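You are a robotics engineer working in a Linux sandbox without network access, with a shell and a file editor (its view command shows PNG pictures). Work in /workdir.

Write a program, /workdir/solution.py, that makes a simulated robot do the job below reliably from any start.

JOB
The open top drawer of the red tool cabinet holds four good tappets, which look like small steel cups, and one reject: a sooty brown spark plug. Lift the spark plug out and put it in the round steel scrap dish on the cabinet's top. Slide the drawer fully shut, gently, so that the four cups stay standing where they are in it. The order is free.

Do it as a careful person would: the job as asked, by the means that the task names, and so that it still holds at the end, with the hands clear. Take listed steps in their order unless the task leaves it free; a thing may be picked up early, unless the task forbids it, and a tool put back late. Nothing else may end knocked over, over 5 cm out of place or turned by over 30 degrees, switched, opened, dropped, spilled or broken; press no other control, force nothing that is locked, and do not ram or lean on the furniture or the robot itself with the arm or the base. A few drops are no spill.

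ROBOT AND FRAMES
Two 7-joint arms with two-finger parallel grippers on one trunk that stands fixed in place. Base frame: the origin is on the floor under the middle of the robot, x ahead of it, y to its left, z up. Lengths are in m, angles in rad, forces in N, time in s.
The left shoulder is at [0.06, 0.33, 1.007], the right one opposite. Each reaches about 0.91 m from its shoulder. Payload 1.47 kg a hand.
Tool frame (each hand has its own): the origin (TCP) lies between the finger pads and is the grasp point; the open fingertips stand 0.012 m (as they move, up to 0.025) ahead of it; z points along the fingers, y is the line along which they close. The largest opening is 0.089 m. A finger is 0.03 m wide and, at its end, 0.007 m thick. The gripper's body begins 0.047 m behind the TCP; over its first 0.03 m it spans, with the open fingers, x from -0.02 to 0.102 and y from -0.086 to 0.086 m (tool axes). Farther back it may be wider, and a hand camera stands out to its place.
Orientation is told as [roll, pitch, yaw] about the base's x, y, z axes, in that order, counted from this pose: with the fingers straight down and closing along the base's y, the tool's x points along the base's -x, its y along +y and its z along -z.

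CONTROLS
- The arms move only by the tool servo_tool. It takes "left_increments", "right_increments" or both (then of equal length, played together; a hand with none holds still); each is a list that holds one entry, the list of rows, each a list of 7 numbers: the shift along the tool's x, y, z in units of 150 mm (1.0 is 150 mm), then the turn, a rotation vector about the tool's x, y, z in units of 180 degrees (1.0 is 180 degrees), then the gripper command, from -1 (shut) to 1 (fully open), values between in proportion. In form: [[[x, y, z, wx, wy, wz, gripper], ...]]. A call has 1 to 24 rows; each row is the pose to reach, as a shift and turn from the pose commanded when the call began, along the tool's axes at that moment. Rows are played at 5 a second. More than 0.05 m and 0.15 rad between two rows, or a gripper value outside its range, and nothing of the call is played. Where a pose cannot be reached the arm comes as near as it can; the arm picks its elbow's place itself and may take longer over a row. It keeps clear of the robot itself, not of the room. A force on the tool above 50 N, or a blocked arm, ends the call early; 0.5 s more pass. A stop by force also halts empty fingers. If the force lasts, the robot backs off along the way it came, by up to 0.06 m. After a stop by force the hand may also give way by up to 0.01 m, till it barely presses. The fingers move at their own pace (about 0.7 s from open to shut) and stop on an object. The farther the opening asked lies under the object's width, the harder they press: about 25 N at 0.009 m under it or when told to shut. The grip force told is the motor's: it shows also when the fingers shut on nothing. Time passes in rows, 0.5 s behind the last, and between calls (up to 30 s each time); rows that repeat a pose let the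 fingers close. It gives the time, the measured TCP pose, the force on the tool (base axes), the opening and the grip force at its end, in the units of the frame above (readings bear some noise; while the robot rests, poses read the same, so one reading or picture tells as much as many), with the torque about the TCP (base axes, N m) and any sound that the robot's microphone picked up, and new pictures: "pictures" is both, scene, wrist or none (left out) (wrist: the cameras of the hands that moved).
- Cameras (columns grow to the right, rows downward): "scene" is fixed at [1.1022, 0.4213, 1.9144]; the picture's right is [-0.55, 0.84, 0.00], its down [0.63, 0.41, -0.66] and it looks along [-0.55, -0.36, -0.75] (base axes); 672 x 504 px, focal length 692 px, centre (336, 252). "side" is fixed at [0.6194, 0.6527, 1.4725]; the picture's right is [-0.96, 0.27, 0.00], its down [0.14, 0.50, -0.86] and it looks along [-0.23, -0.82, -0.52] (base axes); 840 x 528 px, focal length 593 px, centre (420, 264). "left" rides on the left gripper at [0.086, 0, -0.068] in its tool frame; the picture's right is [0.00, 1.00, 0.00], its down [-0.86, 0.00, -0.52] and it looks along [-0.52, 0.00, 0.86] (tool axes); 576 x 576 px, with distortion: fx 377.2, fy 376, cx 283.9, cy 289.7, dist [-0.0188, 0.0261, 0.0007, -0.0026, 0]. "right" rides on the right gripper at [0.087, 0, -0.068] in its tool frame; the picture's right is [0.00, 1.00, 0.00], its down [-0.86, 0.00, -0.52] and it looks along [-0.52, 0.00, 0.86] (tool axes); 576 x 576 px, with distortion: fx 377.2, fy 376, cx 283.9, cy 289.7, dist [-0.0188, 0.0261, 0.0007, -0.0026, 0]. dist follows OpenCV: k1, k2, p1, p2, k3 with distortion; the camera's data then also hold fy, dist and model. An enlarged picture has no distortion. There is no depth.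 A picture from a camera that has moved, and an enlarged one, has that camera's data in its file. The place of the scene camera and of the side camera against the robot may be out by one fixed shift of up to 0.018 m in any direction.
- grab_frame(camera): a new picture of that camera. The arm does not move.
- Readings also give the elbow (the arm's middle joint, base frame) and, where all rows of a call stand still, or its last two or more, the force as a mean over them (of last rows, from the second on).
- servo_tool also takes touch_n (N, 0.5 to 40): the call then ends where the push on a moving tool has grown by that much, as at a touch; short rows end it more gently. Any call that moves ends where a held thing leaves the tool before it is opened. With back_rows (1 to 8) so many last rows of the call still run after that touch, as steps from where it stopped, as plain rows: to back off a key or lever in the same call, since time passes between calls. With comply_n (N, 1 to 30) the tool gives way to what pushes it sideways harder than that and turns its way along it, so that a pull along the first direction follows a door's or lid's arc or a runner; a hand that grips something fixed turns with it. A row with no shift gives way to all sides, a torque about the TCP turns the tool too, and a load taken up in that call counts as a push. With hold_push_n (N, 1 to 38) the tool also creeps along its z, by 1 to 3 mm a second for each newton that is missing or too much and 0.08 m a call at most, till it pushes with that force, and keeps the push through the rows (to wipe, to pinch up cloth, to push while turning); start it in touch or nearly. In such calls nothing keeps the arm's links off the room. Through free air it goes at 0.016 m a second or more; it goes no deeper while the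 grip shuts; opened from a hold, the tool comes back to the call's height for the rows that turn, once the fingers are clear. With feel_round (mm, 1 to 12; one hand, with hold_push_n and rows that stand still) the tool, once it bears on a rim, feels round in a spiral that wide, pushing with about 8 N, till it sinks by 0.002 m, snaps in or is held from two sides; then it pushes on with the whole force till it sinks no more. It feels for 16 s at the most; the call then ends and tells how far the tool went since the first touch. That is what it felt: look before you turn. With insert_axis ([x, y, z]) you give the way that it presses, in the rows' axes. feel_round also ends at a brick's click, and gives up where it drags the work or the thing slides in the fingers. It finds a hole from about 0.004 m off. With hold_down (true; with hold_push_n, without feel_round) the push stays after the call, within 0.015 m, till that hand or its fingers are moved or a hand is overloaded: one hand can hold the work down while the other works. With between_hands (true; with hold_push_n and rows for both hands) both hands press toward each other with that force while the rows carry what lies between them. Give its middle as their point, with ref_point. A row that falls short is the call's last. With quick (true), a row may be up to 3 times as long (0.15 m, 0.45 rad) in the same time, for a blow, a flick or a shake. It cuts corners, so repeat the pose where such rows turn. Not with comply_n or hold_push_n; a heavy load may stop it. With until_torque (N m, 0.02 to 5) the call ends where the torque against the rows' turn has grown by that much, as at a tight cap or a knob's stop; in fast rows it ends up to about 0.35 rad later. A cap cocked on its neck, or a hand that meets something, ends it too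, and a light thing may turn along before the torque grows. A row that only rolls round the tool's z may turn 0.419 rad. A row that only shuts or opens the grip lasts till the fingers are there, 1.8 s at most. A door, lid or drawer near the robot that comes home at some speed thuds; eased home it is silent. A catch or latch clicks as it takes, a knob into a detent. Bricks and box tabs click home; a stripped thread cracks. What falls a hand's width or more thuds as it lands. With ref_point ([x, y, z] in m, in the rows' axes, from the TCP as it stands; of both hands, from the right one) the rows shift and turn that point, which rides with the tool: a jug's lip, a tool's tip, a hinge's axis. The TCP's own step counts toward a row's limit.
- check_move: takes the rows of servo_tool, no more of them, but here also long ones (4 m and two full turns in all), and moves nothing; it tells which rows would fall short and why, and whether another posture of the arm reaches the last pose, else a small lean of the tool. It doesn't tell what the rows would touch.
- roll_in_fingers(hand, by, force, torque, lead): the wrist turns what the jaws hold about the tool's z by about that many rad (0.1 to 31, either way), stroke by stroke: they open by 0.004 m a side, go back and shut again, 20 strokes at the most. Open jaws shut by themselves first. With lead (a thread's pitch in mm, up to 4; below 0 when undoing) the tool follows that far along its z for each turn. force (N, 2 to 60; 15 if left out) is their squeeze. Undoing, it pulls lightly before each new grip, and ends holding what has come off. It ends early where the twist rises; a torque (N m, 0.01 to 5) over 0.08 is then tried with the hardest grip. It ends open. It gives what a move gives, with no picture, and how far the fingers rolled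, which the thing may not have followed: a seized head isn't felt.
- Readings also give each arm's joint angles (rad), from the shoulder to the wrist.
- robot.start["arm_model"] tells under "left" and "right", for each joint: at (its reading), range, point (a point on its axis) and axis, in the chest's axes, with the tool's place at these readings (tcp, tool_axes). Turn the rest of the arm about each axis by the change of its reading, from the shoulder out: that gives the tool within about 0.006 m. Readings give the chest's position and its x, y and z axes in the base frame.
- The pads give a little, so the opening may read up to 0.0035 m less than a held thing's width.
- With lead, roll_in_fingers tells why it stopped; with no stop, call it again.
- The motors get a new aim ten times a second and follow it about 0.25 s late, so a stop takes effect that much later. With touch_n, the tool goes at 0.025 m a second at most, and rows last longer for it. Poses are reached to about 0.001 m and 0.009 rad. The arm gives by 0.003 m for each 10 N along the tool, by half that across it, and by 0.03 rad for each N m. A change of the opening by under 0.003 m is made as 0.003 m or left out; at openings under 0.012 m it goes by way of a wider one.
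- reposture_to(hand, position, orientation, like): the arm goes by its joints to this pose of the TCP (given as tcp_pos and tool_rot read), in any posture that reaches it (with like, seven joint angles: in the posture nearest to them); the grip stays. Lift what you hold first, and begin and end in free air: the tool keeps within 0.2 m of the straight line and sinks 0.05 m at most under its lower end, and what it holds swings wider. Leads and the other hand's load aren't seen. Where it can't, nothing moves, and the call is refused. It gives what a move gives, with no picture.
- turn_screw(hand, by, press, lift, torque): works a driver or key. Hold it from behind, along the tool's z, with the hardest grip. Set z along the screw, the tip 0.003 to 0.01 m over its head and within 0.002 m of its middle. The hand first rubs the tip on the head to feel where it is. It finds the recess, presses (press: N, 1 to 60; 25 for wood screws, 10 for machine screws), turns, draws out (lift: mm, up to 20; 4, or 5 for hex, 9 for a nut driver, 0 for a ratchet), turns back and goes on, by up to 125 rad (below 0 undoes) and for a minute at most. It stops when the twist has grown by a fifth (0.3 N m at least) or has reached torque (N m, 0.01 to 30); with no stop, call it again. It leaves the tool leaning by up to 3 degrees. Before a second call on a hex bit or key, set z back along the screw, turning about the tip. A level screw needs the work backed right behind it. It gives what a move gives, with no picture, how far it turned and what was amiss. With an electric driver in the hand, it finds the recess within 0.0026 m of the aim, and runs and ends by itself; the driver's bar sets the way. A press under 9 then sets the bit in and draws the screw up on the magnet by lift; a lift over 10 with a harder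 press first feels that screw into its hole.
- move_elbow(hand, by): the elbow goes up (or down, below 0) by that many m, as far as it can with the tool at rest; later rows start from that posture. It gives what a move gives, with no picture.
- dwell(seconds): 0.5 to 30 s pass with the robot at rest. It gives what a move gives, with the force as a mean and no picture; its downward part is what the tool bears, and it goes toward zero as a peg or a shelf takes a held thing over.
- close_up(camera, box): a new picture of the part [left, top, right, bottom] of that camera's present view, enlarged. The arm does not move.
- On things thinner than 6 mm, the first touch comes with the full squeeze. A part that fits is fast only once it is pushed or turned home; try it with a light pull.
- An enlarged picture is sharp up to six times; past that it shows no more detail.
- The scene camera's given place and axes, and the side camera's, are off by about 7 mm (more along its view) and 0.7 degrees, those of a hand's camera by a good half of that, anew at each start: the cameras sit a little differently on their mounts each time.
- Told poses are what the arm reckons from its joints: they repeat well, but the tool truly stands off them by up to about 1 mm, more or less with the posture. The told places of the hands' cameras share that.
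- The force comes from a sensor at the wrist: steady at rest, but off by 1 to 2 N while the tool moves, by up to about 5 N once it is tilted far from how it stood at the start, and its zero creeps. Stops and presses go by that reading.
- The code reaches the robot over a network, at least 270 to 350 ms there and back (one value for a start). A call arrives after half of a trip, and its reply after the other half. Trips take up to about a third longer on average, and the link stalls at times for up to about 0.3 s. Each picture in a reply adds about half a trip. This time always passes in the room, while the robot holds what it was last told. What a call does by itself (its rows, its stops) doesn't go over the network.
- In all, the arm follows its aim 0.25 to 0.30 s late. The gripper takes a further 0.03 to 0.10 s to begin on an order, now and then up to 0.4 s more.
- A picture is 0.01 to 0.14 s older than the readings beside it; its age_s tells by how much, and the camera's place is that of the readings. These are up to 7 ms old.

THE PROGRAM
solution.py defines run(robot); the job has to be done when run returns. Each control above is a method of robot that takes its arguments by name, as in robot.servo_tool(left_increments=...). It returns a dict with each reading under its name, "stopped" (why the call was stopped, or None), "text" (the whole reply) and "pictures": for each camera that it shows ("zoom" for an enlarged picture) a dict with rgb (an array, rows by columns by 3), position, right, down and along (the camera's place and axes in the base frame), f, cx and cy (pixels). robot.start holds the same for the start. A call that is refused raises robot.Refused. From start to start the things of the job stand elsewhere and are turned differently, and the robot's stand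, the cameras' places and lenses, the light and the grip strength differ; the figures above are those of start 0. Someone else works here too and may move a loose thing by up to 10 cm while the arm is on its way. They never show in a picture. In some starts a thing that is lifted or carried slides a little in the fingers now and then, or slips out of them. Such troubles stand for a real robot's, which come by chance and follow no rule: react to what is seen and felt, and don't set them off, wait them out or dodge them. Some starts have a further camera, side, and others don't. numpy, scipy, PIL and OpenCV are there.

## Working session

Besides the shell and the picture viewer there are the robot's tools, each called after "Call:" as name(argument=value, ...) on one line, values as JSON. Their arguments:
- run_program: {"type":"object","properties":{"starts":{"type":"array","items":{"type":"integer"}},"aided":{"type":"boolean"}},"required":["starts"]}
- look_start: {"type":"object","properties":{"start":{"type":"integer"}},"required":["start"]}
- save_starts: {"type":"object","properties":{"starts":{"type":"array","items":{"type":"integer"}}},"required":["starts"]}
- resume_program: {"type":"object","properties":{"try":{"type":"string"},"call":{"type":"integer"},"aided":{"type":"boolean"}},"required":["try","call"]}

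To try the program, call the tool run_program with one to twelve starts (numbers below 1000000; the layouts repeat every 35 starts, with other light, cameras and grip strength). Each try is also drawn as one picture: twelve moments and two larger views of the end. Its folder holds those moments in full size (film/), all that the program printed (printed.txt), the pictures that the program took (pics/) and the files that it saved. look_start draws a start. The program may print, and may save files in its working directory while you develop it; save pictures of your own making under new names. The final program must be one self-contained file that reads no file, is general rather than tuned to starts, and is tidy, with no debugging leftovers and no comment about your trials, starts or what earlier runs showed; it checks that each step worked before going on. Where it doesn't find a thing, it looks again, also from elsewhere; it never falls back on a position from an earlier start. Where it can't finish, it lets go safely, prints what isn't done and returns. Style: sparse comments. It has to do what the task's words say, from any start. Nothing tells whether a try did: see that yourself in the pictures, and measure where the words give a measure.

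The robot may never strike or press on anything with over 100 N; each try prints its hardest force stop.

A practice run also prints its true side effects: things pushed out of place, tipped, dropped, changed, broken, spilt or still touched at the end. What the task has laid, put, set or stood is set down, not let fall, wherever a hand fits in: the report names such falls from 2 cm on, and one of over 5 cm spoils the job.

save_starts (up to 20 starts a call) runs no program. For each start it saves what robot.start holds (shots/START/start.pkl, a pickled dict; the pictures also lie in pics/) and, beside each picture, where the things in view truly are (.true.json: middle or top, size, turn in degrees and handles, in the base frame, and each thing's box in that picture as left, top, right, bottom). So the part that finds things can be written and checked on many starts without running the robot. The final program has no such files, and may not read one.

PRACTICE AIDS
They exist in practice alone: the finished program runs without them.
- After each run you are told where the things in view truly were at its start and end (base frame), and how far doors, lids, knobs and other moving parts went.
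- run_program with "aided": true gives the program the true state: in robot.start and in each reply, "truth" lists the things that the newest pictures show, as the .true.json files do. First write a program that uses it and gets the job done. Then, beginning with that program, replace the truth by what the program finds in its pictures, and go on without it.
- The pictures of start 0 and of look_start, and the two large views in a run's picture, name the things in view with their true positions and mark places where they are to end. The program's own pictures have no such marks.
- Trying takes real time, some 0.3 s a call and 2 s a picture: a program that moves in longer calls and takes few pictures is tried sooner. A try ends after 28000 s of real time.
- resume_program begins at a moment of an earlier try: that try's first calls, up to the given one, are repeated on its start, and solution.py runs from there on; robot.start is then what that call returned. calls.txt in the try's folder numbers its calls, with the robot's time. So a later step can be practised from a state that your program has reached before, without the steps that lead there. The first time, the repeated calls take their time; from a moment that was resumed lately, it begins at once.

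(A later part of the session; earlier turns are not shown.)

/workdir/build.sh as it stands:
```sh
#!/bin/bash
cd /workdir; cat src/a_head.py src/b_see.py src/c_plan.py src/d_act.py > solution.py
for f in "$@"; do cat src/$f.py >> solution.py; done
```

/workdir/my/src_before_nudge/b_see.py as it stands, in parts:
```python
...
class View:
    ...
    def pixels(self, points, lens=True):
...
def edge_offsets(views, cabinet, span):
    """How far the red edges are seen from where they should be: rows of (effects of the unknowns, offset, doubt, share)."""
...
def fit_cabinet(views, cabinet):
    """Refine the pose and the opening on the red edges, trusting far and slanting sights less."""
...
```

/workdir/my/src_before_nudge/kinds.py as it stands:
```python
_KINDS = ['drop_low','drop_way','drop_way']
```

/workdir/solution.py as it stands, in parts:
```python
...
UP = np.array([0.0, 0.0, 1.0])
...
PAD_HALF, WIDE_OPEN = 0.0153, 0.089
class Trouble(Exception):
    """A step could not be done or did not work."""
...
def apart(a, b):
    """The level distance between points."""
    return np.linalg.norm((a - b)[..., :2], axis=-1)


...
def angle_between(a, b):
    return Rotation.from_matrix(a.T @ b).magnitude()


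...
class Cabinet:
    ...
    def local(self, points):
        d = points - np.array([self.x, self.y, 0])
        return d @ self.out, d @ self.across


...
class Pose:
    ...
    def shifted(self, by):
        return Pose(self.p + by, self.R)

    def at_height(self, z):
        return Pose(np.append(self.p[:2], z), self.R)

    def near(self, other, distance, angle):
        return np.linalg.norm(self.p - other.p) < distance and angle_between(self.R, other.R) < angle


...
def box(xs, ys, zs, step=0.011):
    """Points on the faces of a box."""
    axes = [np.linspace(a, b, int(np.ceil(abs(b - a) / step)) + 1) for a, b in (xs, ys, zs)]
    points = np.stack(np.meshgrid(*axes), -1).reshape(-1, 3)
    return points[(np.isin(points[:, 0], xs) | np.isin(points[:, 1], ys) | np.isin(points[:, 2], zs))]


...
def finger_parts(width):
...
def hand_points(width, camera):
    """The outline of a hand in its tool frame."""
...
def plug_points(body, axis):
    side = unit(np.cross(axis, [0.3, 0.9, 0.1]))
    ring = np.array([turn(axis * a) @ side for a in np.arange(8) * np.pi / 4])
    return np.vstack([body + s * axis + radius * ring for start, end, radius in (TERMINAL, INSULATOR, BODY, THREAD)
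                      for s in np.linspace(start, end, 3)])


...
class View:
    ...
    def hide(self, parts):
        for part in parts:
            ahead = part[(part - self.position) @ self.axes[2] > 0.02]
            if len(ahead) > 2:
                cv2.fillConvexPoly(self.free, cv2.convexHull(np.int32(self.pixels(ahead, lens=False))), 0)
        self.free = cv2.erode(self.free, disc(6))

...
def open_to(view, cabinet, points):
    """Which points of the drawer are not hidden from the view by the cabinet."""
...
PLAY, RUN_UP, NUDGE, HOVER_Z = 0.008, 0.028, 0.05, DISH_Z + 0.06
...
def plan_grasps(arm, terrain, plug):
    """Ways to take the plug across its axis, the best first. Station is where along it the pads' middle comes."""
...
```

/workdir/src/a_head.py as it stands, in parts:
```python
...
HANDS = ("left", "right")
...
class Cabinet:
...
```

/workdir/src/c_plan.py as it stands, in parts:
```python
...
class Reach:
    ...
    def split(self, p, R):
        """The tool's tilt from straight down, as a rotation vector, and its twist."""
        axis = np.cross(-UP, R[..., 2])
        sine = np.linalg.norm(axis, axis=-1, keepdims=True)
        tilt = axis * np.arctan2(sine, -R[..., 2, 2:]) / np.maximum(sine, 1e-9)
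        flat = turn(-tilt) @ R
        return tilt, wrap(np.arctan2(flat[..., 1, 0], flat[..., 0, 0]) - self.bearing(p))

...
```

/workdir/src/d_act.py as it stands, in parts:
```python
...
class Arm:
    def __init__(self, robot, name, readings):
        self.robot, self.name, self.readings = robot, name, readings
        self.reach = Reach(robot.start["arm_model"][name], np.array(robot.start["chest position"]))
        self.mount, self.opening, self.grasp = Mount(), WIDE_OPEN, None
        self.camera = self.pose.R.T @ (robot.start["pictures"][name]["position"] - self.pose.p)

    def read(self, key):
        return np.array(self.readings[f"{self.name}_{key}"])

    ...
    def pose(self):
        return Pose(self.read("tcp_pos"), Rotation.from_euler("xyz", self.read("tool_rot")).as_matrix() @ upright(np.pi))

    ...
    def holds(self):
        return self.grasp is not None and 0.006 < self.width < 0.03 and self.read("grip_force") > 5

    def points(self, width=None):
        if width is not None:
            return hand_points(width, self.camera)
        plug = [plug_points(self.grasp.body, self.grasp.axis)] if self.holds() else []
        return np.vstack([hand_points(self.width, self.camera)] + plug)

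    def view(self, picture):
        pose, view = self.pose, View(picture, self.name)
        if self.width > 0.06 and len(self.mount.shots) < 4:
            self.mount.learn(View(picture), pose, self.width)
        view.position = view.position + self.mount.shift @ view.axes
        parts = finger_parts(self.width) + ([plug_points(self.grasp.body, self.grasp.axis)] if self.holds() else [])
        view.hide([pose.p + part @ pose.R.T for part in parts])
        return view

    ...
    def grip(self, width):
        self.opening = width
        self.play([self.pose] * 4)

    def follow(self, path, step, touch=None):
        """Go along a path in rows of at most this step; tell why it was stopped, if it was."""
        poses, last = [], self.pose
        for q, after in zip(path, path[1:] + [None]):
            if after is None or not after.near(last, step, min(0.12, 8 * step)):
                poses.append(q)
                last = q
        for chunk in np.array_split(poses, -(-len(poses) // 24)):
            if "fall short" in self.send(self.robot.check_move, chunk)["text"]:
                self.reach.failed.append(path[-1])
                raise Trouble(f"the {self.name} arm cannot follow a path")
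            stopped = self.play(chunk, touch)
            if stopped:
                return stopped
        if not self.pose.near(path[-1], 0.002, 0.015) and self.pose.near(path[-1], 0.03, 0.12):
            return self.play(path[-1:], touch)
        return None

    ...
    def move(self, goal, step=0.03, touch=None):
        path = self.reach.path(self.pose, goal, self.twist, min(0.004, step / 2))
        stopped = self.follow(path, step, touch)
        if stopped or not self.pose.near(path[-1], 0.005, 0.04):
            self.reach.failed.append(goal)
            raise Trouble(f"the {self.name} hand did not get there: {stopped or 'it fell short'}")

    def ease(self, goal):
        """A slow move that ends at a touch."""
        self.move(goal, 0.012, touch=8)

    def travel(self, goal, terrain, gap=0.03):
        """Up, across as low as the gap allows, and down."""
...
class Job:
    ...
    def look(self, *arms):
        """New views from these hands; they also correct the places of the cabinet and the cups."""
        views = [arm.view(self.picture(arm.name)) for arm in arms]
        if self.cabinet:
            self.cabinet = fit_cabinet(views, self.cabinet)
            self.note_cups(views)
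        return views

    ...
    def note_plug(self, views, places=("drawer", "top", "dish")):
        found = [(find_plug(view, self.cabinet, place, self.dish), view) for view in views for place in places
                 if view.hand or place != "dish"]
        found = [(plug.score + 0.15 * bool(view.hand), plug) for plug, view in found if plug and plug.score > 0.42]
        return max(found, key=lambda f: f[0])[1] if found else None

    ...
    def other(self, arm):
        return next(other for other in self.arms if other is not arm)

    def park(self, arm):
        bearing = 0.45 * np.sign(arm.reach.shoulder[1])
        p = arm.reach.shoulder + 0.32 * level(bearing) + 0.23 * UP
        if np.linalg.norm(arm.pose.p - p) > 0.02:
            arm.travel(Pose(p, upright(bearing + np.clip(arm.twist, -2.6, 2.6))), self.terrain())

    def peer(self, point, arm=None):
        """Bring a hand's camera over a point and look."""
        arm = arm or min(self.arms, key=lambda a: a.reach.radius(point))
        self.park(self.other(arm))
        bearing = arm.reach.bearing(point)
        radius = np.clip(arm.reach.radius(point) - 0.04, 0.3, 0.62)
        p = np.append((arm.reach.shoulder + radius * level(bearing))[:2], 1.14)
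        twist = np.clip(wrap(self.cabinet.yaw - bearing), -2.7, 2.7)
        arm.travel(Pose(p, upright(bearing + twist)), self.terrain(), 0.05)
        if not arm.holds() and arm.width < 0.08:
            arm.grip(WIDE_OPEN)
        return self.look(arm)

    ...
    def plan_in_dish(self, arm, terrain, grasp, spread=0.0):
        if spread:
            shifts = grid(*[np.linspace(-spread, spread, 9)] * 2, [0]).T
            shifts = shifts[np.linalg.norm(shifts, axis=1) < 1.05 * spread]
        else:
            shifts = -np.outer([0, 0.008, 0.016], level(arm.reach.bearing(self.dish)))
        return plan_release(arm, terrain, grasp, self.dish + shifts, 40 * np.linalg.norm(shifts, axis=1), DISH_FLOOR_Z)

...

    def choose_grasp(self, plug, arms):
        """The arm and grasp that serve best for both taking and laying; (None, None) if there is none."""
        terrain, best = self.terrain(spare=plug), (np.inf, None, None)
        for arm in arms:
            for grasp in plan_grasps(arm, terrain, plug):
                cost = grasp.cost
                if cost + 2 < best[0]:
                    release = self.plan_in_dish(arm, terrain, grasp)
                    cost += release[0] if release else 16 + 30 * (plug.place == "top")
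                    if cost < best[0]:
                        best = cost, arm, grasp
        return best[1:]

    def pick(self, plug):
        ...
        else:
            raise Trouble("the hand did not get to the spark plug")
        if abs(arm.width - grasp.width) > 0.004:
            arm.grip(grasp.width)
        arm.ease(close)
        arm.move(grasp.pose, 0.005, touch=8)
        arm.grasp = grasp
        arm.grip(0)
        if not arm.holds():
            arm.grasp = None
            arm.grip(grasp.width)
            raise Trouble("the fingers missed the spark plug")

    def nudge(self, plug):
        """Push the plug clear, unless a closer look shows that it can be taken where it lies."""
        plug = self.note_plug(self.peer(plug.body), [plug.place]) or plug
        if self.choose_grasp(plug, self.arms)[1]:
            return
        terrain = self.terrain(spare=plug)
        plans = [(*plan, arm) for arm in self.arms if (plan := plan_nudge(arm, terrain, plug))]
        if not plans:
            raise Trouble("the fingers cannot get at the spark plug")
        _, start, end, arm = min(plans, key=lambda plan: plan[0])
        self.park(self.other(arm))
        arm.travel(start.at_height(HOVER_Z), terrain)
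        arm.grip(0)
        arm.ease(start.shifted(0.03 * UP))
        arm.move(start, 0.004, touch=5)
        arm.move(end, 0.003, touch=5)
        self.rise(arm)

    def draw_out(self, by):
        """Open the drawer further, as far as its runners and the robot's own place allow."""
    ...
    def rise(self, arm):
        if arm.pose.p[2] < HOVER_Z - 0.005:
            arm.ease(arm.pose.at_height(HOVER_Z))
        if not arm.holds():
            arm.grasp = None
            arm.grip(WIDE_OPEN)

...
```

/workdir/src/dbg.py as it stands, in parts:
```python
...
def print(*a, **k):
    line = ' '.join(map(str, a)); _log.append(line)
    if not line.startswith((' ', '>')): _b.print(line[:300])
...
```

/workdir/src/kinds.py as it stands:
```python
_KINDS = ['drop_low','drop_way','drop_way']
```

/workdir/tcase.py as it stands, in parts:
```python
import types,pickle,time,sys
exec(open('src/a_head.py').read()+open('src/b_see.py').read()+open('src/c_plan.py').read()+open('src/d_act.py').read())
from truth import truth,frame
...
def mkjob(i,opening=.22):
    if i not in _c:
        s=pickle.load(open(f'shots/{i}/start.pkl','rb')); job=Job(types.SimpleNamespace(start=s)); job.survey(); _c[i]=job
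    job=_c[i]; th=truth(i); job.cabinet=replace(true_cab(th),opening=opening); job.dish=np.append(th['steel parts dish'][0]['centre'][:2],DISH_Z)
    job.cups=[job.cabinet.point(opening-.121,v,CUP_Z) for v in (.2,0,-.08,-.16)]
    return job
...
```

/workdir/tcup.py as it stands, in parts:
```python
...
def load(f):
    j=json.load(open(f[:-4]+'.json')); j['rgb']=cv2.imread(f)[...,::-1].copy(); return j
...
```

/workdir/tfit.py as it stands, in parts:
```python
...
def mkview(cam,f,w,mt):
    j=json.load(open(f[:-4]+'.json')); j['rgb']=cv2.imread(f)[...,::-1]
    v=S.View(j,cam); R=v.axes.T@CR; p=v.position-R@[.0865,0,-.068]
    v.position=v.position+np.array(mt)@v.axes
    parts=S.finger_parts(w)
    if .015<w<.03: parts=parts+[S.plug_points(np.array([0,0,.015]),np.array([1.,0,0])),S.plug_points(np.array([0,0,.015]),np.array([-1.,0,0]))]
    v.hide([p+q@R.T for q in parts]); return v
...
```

View /workdir/my/v.png

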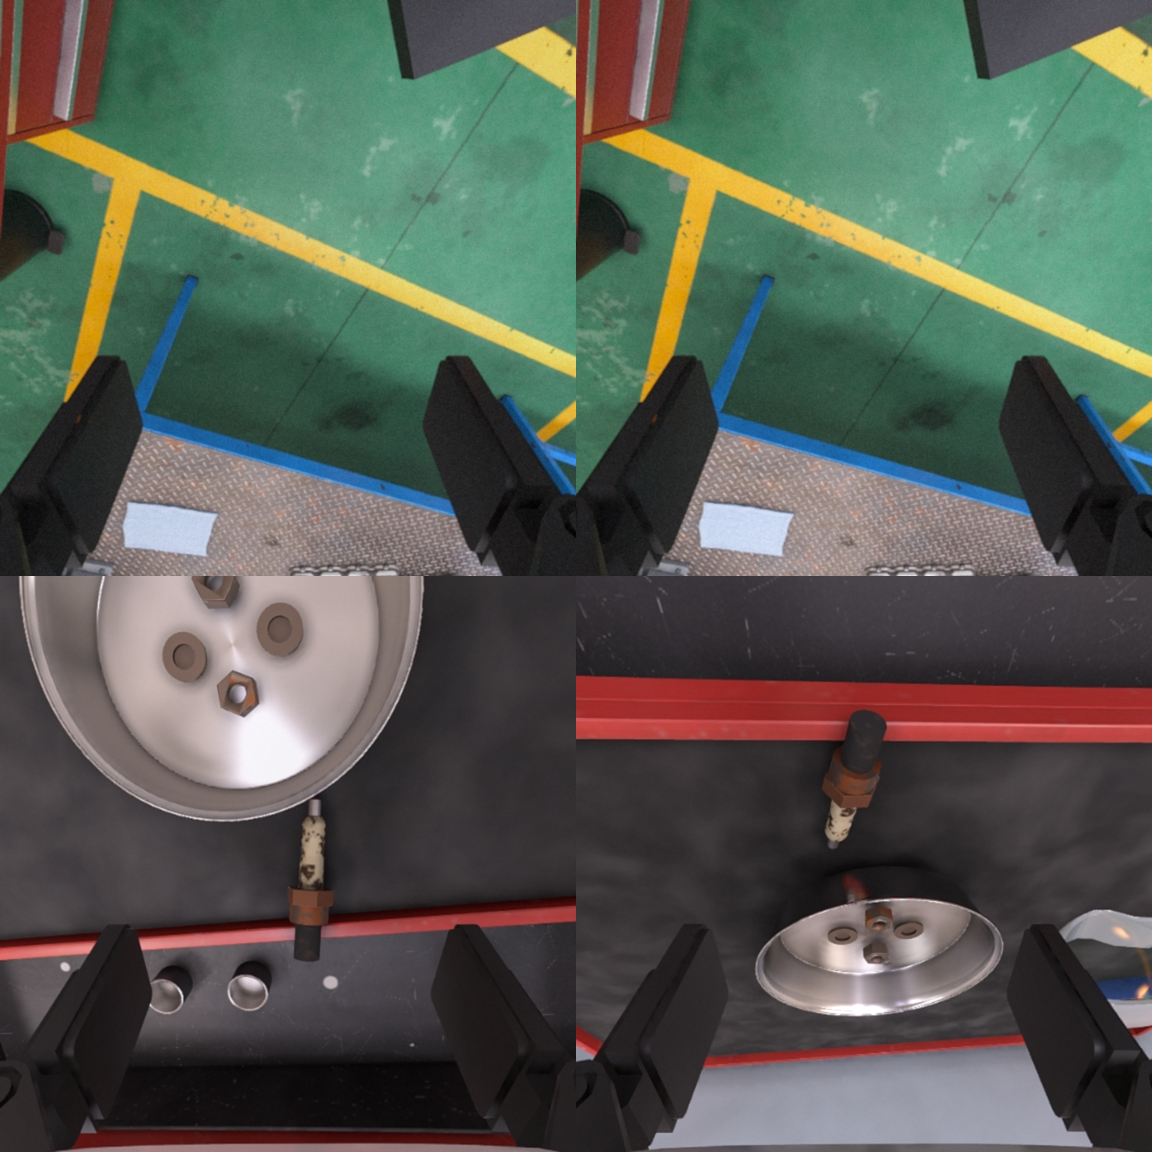

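```bash
cd /workdir && ./build.sh && cat > t1.py <<'E'
import numpy as np, solution as S, tfit
d='runs/014_start12/pics/'
import re
L=[l for l in open('runs/014_start12/log.txt') if l.startswith('  cab')]
print(L[13][-120:])
mt=eval(L[13].split('mount')[1])
vl=tfit.mkview('left',d+'111_left.png',.089,mt[0]); vr=tfit.mkview('right',d+'112_right.png',.089,mt[1])
c=S.Cabinet(0.7035,0.0791,2.3547,0.2179)
np.set_printoptions(precision=4,suppress=True,linewidth=200)
for n,vs in (('l',[vl]),('r',[vr]),('both',[vl,vr])):
    print(n,S.fit_cabinet(vs,c))
    f=S.edge_offsets(vs,c,.028); print(f[f[:,3]!=0])
E
python3 t1.py
```

```text
1, -0.16]] ERR u -0.0034 v -0.0040 yaw -0.0025 open -0.0235 mount [[0.0007, 0.002, -0.0015], [-0.0024, 0.0026, -0.001]]

l Cabinet(x=np.float64(0.7035), y=np.float64(0.0791), yaw=np.float64(2.3547), opening=np.float64(0.2179))
[]
r Cabinet(x=np.float64(0.7034587673600694), y=np.float64(0.07914136453840606), yaw=np.float64(2.3534382157784717), opening=np.float64(0.1967389234530818))
[[ 1.      0.      0.12    1.     -0.0195  0.0051  0.0476]
 [ 1.      0.      0.11    1.     -0.022   0.0051  0.0476]
 [ 1.      0.      0.1     1.     -0.0225  0.0051  0.0476]
 [ 1.      0.      0.09    1.     -0.023   0.0051  0.0476]
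 [ 1.      0.      0.08    1.     -0.0235  0.0051  0.0476]
 [ 1.      0.      0.07    1.     -0.0235  0.0051  0.0476]
 [ 1.      0.      0.06    1.     -0.0245  0.0051  0.0476]
 [ 1.      0.      0.05    1.     -0.0245  0.0051  0.0476]
 [ 1.      0.      0.04    1.     -0.025   0.0051  0.0476]
 [ 1.      0.      0.03    1.     -0.025   0.0051  0.0476]
 [ 1.      0.      0.02    1.     -0.0255  0.0051  0.0476]
 [ 1.      0.      0.01    1.     -0.026   0.0051  0.0476]
 [ 1.      0.     -0.      1.     -0.026   0.0051  0.0476]
 [ 1.      0.     -0.01    1.     -0.0265  0.0051  0.0476]
 [ 1.      0.     -0.02    1.     -0.0265  0.0051  0.0476]
 [ 1.      0.     -0.03    1.     -0.0265  0.0051  0.0476]
 [ 1.      0.     -0.04    1.     -0.027   0.0051  0.0476]
 [ 1.      0.     -0.05    1.     -0.0275  0.0051  0.0476]
 [ 1.      0.     -0.06    1.     -0.0275  0.0051  0.0476]
 [ 1.      0.     -0.07    1.     -0.028   0.0051  0.0476]
 [ 1.      0.     -0.08    1.     -0.028   0.0051  0.0476]]
both Cabinet(x=np.float64(0.7034587673600694), y=np.float64(0.07914136453840606), yaw=np.float64(2.3534382157784717), opening=np.float64(0.1967389234530818))
[[ 1.      0.      0.12    1.     -0.0195  0.0051  0.0476]
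 [ 1.      0.      0.11    1.     -0.022   0.0051  0.0476]
 [ 1.      0.      0.1     1.     -0.0225  0.0051  0.0476]
 [ 1.      0.      0.09    1.     -0.023   0.0051  0.0476]
 [ 1.      0.      0.08    1.     -0.0235  0.0051  0.0476]
 [ 1.      0.      0.07    1.     -0.0235  0.0051  0.0476]
 [ 1.      0.      0.06    1.     -0.0245  0.0051  0.0476]
 [ 1.      0.      0.05    1.     -0.0245  0.0051  0.0476]
 [ 1.      0.      0.04    1.     -0.025   0.0051  0.0476]
 [ 1.      0.      0.03    1.     -0.025   0.0051  0.0476]
 [ 1.      0.      0.02    1.     -0.0255  0.0051  0.0476]
 [ 1.      0.      0.01    1.     -0.026   0.0051  0.0476]
 [ 1.      0.     -0.      1.     -0.026   0.0051  0.0476]
 [ 1.      0.     -0.01    1.     -0.0265  0.0051  0.0476]
 [ 1.      0.     -0.02    1.     -0.0265  0.0051  0.0476]
 [ 1.      0.     -0.03    1.     -0.0265  0.0051  0.0476]
 [ 1.      0.     -0.04    1.     -0.027   0.0051  0.0476]
 [ 1.      0.     -0.05    1.     -0.0275  0.0051  0.0476]
 [ 1.      0.     -0.06    1.     -0.0275  0.0051  0.0476]
 [ 1.      0.     -0.07    1.     -0.028   0.0051  0.0476]
 [ 1.      0.     -0.08    1.     -0.028   0.0051  0.0476]]
```

```bash
cd /workdir && python3 -c "
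import cv2,numpy as np,glob
rows=[]
for i in range(0,24):
    rows.append(np.hstack([np.vstack([cv2.imread(glob.glob(f'shots/{i}/pics/*_{h}.png')[0])[-50:],np.full((3,576,3),255,np.uint8)]) for h in ('left','right')]))
cv2.imwrite('my/v.png',np.vstack(rows))"
```

```text
(no output)
```

View /workdir/my/v.png

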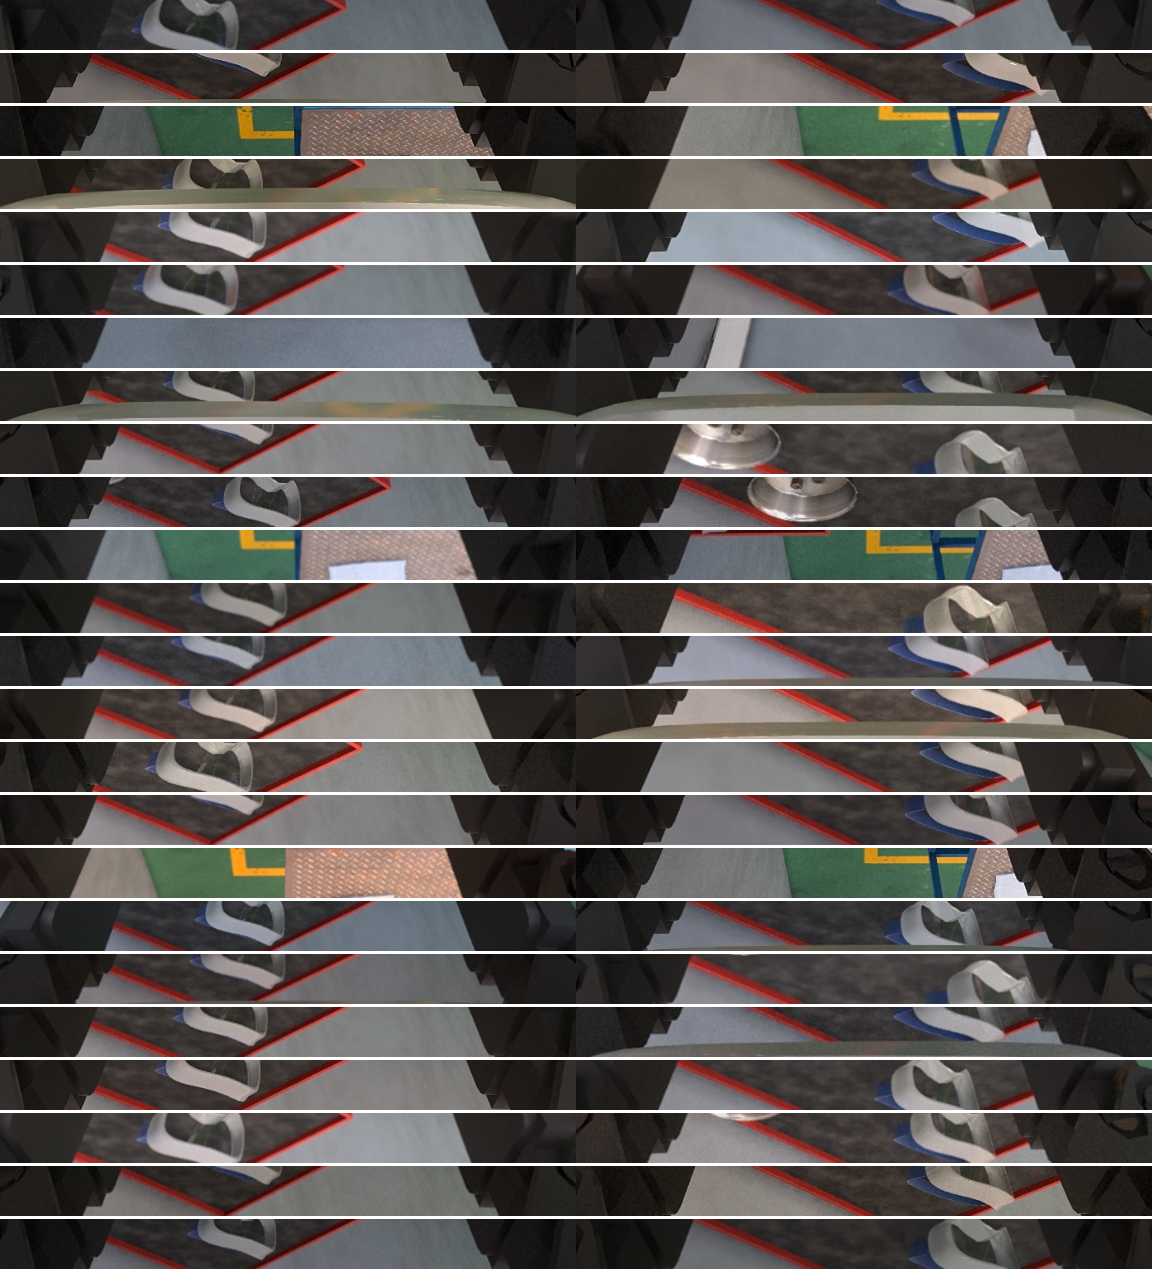

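```bash
cd /workdir && cat > t1.py <<'E'
import numpy as np, solution as S, pickle, types
for i,h,top in ((7,'left',576-20),(7,'right',576-28),(3,'left',576-21),(13,'right',576-18),(20,'right',576-16),(12,'right',576-9),(17,'right',576-6),(1,'left',576-4),(4,'left',580)):
    s=pickle.load(open(f'shots/{i}/start.pkl','rb')); job=S.Job(types.SimpleNamespace(start=s))
    arm=job.arms[S.HANDS.index(h)]; v=arm.view(s['pictures'][h]); q=arm.pose
    print(i,h,top,[round(v.pixels(q.p+q.R@np.array([x,0,z]),lens=False)[1]) for x,z in ((.025,-.047),(.03,-.047),(.033,-.047),(.036,-.047),(.03,-.044))],arm.mount.shift.round(4))
E
python3 t1.py
```

```text
7 left 556 [565, 546, 534, 521, 522] [-0.0033  0.0056 -0.0015]
7 right 548 [552, 535, 524, 512, 513] [ 0.0007  0.0023 -0.006 ]
3 left 555 [563, 544, 532, 519, 520] [ 0.      0.0047 -0.003 ]
13 right 558 [564, 547, 536, 525, 525] [-0.0013  0.0007 -0.0055]
20 right 560 [644, 629, 619, 609, 599] [ 0.0013 -0.0034  0.0025]
12 right 567 [570, 551, 540, 527, 527] [-0.002   0.0027 -0.0015]
17 right 570 [573, 557, 547, 536, 535] [ 0.002  -0.0017 -0.0075]
1 left 572 [575, 558, 546, 534, 534] [ 0.003   0.0023 -0.0035]
4 left 580 [641, 625, 614, 603, 593] [-0.0026 -0.0013  0.0025]
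```

```bash
cd /workdir && grep -E '^  cab' runs/014_start20/log.txt | sed 's/.*ERR/ERR/' | head -8; python3 -c "
import cv2,numpy as np,glob
ims=[cv2.imread(glob.glob(f'shots/{i}/pics/*_right.png')[0]) for i in (20,12)]
cv2.imwrite('my/v.png',np.hstack(ims))"
```

```text
ERR u 0.0001 v 0.0001 yaw -0.0013 open -0.0007 mount [[-0.0017, 0.0023, 0.0005], [0.0013, -0.0034, 0.0025]]
ERR u -0.0001 v -0.0001 yaw -0.0013 open -0.0006 mount [[-0.0017, 0.0023, 0.0], [0.0013, -0.0034, 0.0025]]
ERR u 0.0014 v -0.0001 yaw -0.0016 open -0.0021 mount [[-0.0017, 0.0023, 0.0], [0.0013, -0.0033, 0.0025]]
ERR u 0.0014 v -0.0001 yaw -0.0016 open -0.0021 mount [[-0.0017, 0.0023, 0.0], [0.0013, -0.0033, 0.0025]]
ERR u 0.0020 v -0.0002 yaw 0.0003 open -0.0027 mount [[-0.0017, 0.002, 0.0], [0.0017, -0.0033, 0.0025]]
ERR u 0.0012 v -0.0002 yaw -0.0017 open 0.0007 mount [[-0.0017, 0.002, 0.0], [0.0017, -0.0033, 0.0025]]
ERR u 0.0017 v -0.0002 yaw -0.0038 open 0.0012 mount [[-0.0017, 0.002, 0.0], [0.0017, -0.0033, 0.0025]]
ERR u 0.0010 v -0.0002 yaw -0.0027 open 0.0012 mount [[-0.0017, 0.002, 0.0], [0.0017, -0.0033, 0.0025]]
```

View /workdir/my/v.png

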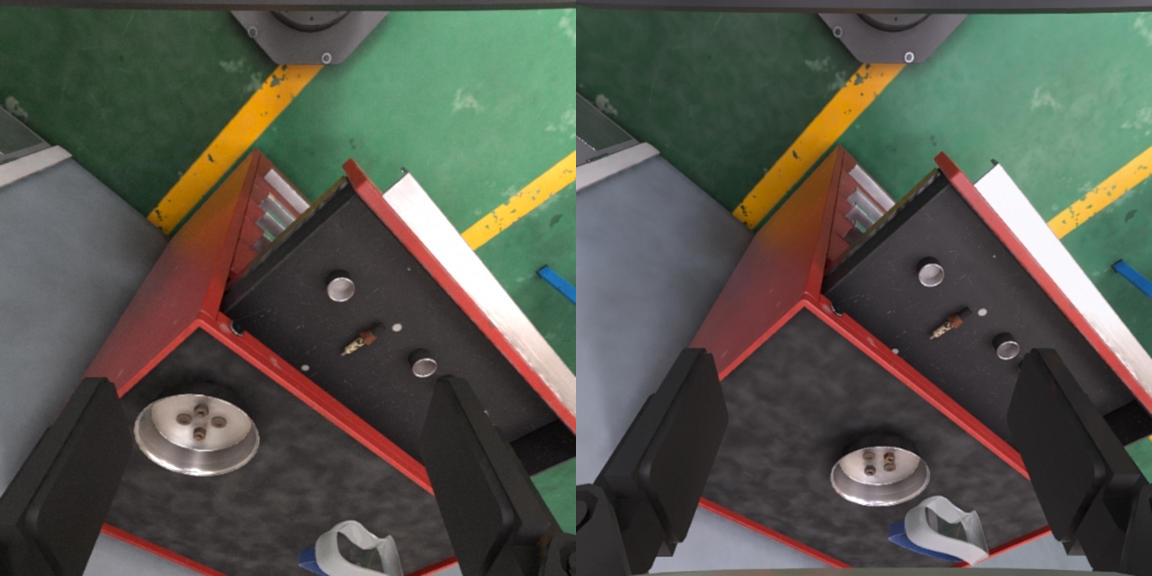

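```bash
cd /workdir && cp -r src my/src_before_pick && python3 - <<'E'
import re
p='src/d_act.py'; s=open(p).read()
old=s[s.index("        parts = finger_parts(self.width) + ([plug_points"):s.index("        view.hide([pose.p")]
new='''        palm = box((-0.03, 0.03), (-0.052, 0.052), (-0.05, -0.047))
        parts = finger_parts(self.width) + [palm] + self.load()
'''
s=s.replace(old,new)
old=s[s.index("    def points(self, width=None):"):s.index("    def view(self, picture):")]
new='''    def load(self):
        return [plug_points(self.grasp.body, self.grasp.axis)] if self.holds() else []

    def points(self, width=None):
        """The empty hand at this opening, or the hand as it is now."""
        if width is not None:
            return hand_points(width, self.camera)
        return np.vstack([hand_points(self.width, self.camera)] + self.load())

'''
s=s.replace(old,new)
old=s[s.index("    def choose_grasp(self, plug, arms):"):s.index("        terrain = self.terrain(spare=plug)\n        plans = [(*plan, arm) for arm in self.arms if (plan := plan_nudge")]
new='''    def choose_grasp(self, plug):
        """The arm and grasp that serve best for both taking and laying; (None, None) if there is none."""
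        terrain, best = self.terrain(spare=plug), (np.inf, None, None)
        for arm in self.arms:
            for grasp in plan_grasps(arm, terrain, plug):
                cost = grasp.cost + apart(arm.pose.p, grasp.pose.p) + 0.1 * angle_between(arm.pose.R, grasp.pose.R)
                if cost + 2 < best[0]:
                    release = self.plan_in_dish(arm, terrain, grasp)
                    cost += release[0] if release else 16 + 30 * (plug.place == "top")
                    if cost < best[0]:
                        best = cost, arm, grasp
        return best[1:]

    def hover(self, arm, pose, plug):
        self.park(self.other(arm))
        arm.travel(pose.at_height(HOVER_Z), self.terrain(spare=plug))

    def close_in(self, arm, grasp, plug):
        close = grasp.pose.shifted(0.035 * UP)
        if not arm.pose.near(close, 0.012, 0.12):
            self.hover(arm, grasp.pose, plug)
        arm.open_to(grasp.width)
        arm.ease(close)

    def find_again(self, arm, plug):
        seen = self.note_plug(self.look(arm), [plug.place])
        if seen is None:
            self.rise(arm)
            self.park(arm)
        if seen is None or apart(seen.body, plug.body) > 0.03:
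            raise Trouble("the spark plug is no longer where it was seen")
        return seen

    def pick(self, plug):
        """Look at the plug from over it and from close by, and grip it; or only make room, if that is needed."""
        arm, grasp = self.choose_grasp(plug)
        if grasp:
            self.hover(arm, grasp.pose, plug)
            arm.open_to(WIDE_OPEN)
            plug = self.find_again(arm, plug)
        else:
            plug = self.note_plug(self.peer(plug.body), [plug.place]) or plug
        arm, grasp = self.choose_grasp(plug)
        depth = self.cabinet.local(plug.middle)[0]
        cramped = plug.place == "drawer" and depth < 0.08 and (grasp is None or grasp.cost > 5)
        if cramped and self.draw_out(0.11 - depth):
            return
        if grasp:
            self.close_in(arm, grasp, plug)
            expected, plug = plug, self.find_again(arm, plug)
            if apart(plug.body, expected.body) < 0.004 and plug.axis @ expected.axis > 0.995:
                grasp = replace(grasp, pose=grasp.pose.shifted(plug.body - expected.body))
            else:
                arm, grasp = self.choose_grasp(plug)
        if grasp:
            self.close_in(arm, grasp, plug)
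            arm.take(grasp)
        else:
            self.nudge(plug)

    def nudge(self, plug):
        """Push the plug to where the fingers can get at it."""
'''
s=s.replace(old,new)
s=s.replace('''        self.park(self.other(arm))
        arm.travel(start.at_height(HOVER_Z), terrain)
        arm.grip(0)
''','''        self.hover(arm, start, plug)
        arm.grip(0)
''')
s=s.replace('''    def follow(self, path, step, touch=None):''','''    def open_to(self, width):
        if abs(self.width - width) > 0.004:
            self.grip(width)

    def take(self, grasp):
        self.move(grasp.pose, 0.005, touch=8)
        self.grasp = grasp
        self.grip(0)
        if not self.holds():
            self.grasp = None
            self.grip(grasp.width)
            raise Trouble("the fingers missed the spark plug")

    def follow(self, path, step, touch=None):''')
s=s.replace('''        if not arm.holds() and arm.width < 0.08:
            arm.grip(WIDE_OPEN)
        return self.look(arm)''','''        if not arm.holds():
            arm.open_to(WIDE_OPEN)
        return self.look(arm)''')
s=s.replace('''            arm.grasp = None
            arm.grip(WIDE_OPEN)

    def scrap_plug''','''            arm.grasp = None
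            arm.open_to(WIDE_OPEN)

    def scrap_plug''')
s=s.replace("arm.open_to(","arm.spread(").replace("def open_to(self, width)","def spread(self, width)")
open(p,'w').write(s)
E
grep -n "spread" src/d_act.py; grep -n "choose_grasp" *.py src/*.py | grep -v solution.py
```

```text
65:    def spread(self, width):
230:            arm.spread(WIDE_OPEN)
255:    def plan_in_dish(self, arm, terrain, grasp, spread=0.0):
256:        if spread:
257:            shifts = grid(*[np.linspace(-spread, spread, 9)] * 2, [0]).T
258:            shifts = shifts[np.linalg.norm(shifts, axis=1) < 1.05 * spread]
290:        arm.spread(grasp.width)
307:            arm.spread(WIDE_OPEN)
369:                release = self.plan_in_dish(arm, terrain, arm.grasp, spread=0.024)
403:            arm.spread(WIDE_OPEN)
tcase.py:25:            t=time.time(); arm,g=job.choose_grasp(plug,job.arms); out.append(g and desc(arm,g))
tplan.py:17:    arm,g=job.choose_grasp(plug,job.arms); t2=time.time()-t
tstress.py:5:        arm,g=job.choose_grasp(plug,job.arms); depth=job.cabinet.local(plug.middle)[0]
src/d_act.py:269:    def choose_grasp(self, plug):
src/d_act.py:304:        arm, grasp = self.choose_grasp(plug)
src/d_act.py:311:        arm, grasp = self.choose_grasp(plug)
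src/d_act.py:322:                arm, grasp = self.choose_grasp(plug)
src/dbg.py:68:_wrap(Job, 'look', _cab); _wrap(Job, 'survey', _cab); _wrap(Job, 'note_plug', _plug); _wrap(Job, 'note_dish', _dish); _wrap(Job, 'choose_grasp', _grasp)
```

```bash
cd /workdir && sed -i 's/def spread(self, width)/def open_fingers(self, width)/; s/arm\.spread(/arm.open_fingers(/' src/d_act.py && sed -i 's/choose_grasp(plug,job.arms)/choose_grasp(plug)/' tcase.py tstress.py tplan.py && echo "_KINDS = ['belief','belief','drop_way']" > src/kinds.py && ./build.sh && python3 -m pyflakes solution.py 2>&1 | head; timeout 500 python3 tsurvey.py 0 2>&1 | tail -5; ./build.sh dbg stage kinds
```

```text
python3.13: No module named pyflakes
7 [ 2.   1.6 23.   2.4  4.9  9.7] (('drawer', 0.73), 4)
10 [-2.3 -0.4 -1.6 -1.8 14.2  3.5] (('drawer', 0.81), 3)
17 [ -0.1   0.9 -12.3  -2.    6.4   5.6] (('drawer', 0.72), 4)
18 [ 3.6  4.9 21.3  2.   3.5  5.6] (('drawer', 0.77), 4)
21 [-0.5 -2.6  2.3 -0.9 17.3  4. ] (('drawer', 0.79), 4)
```

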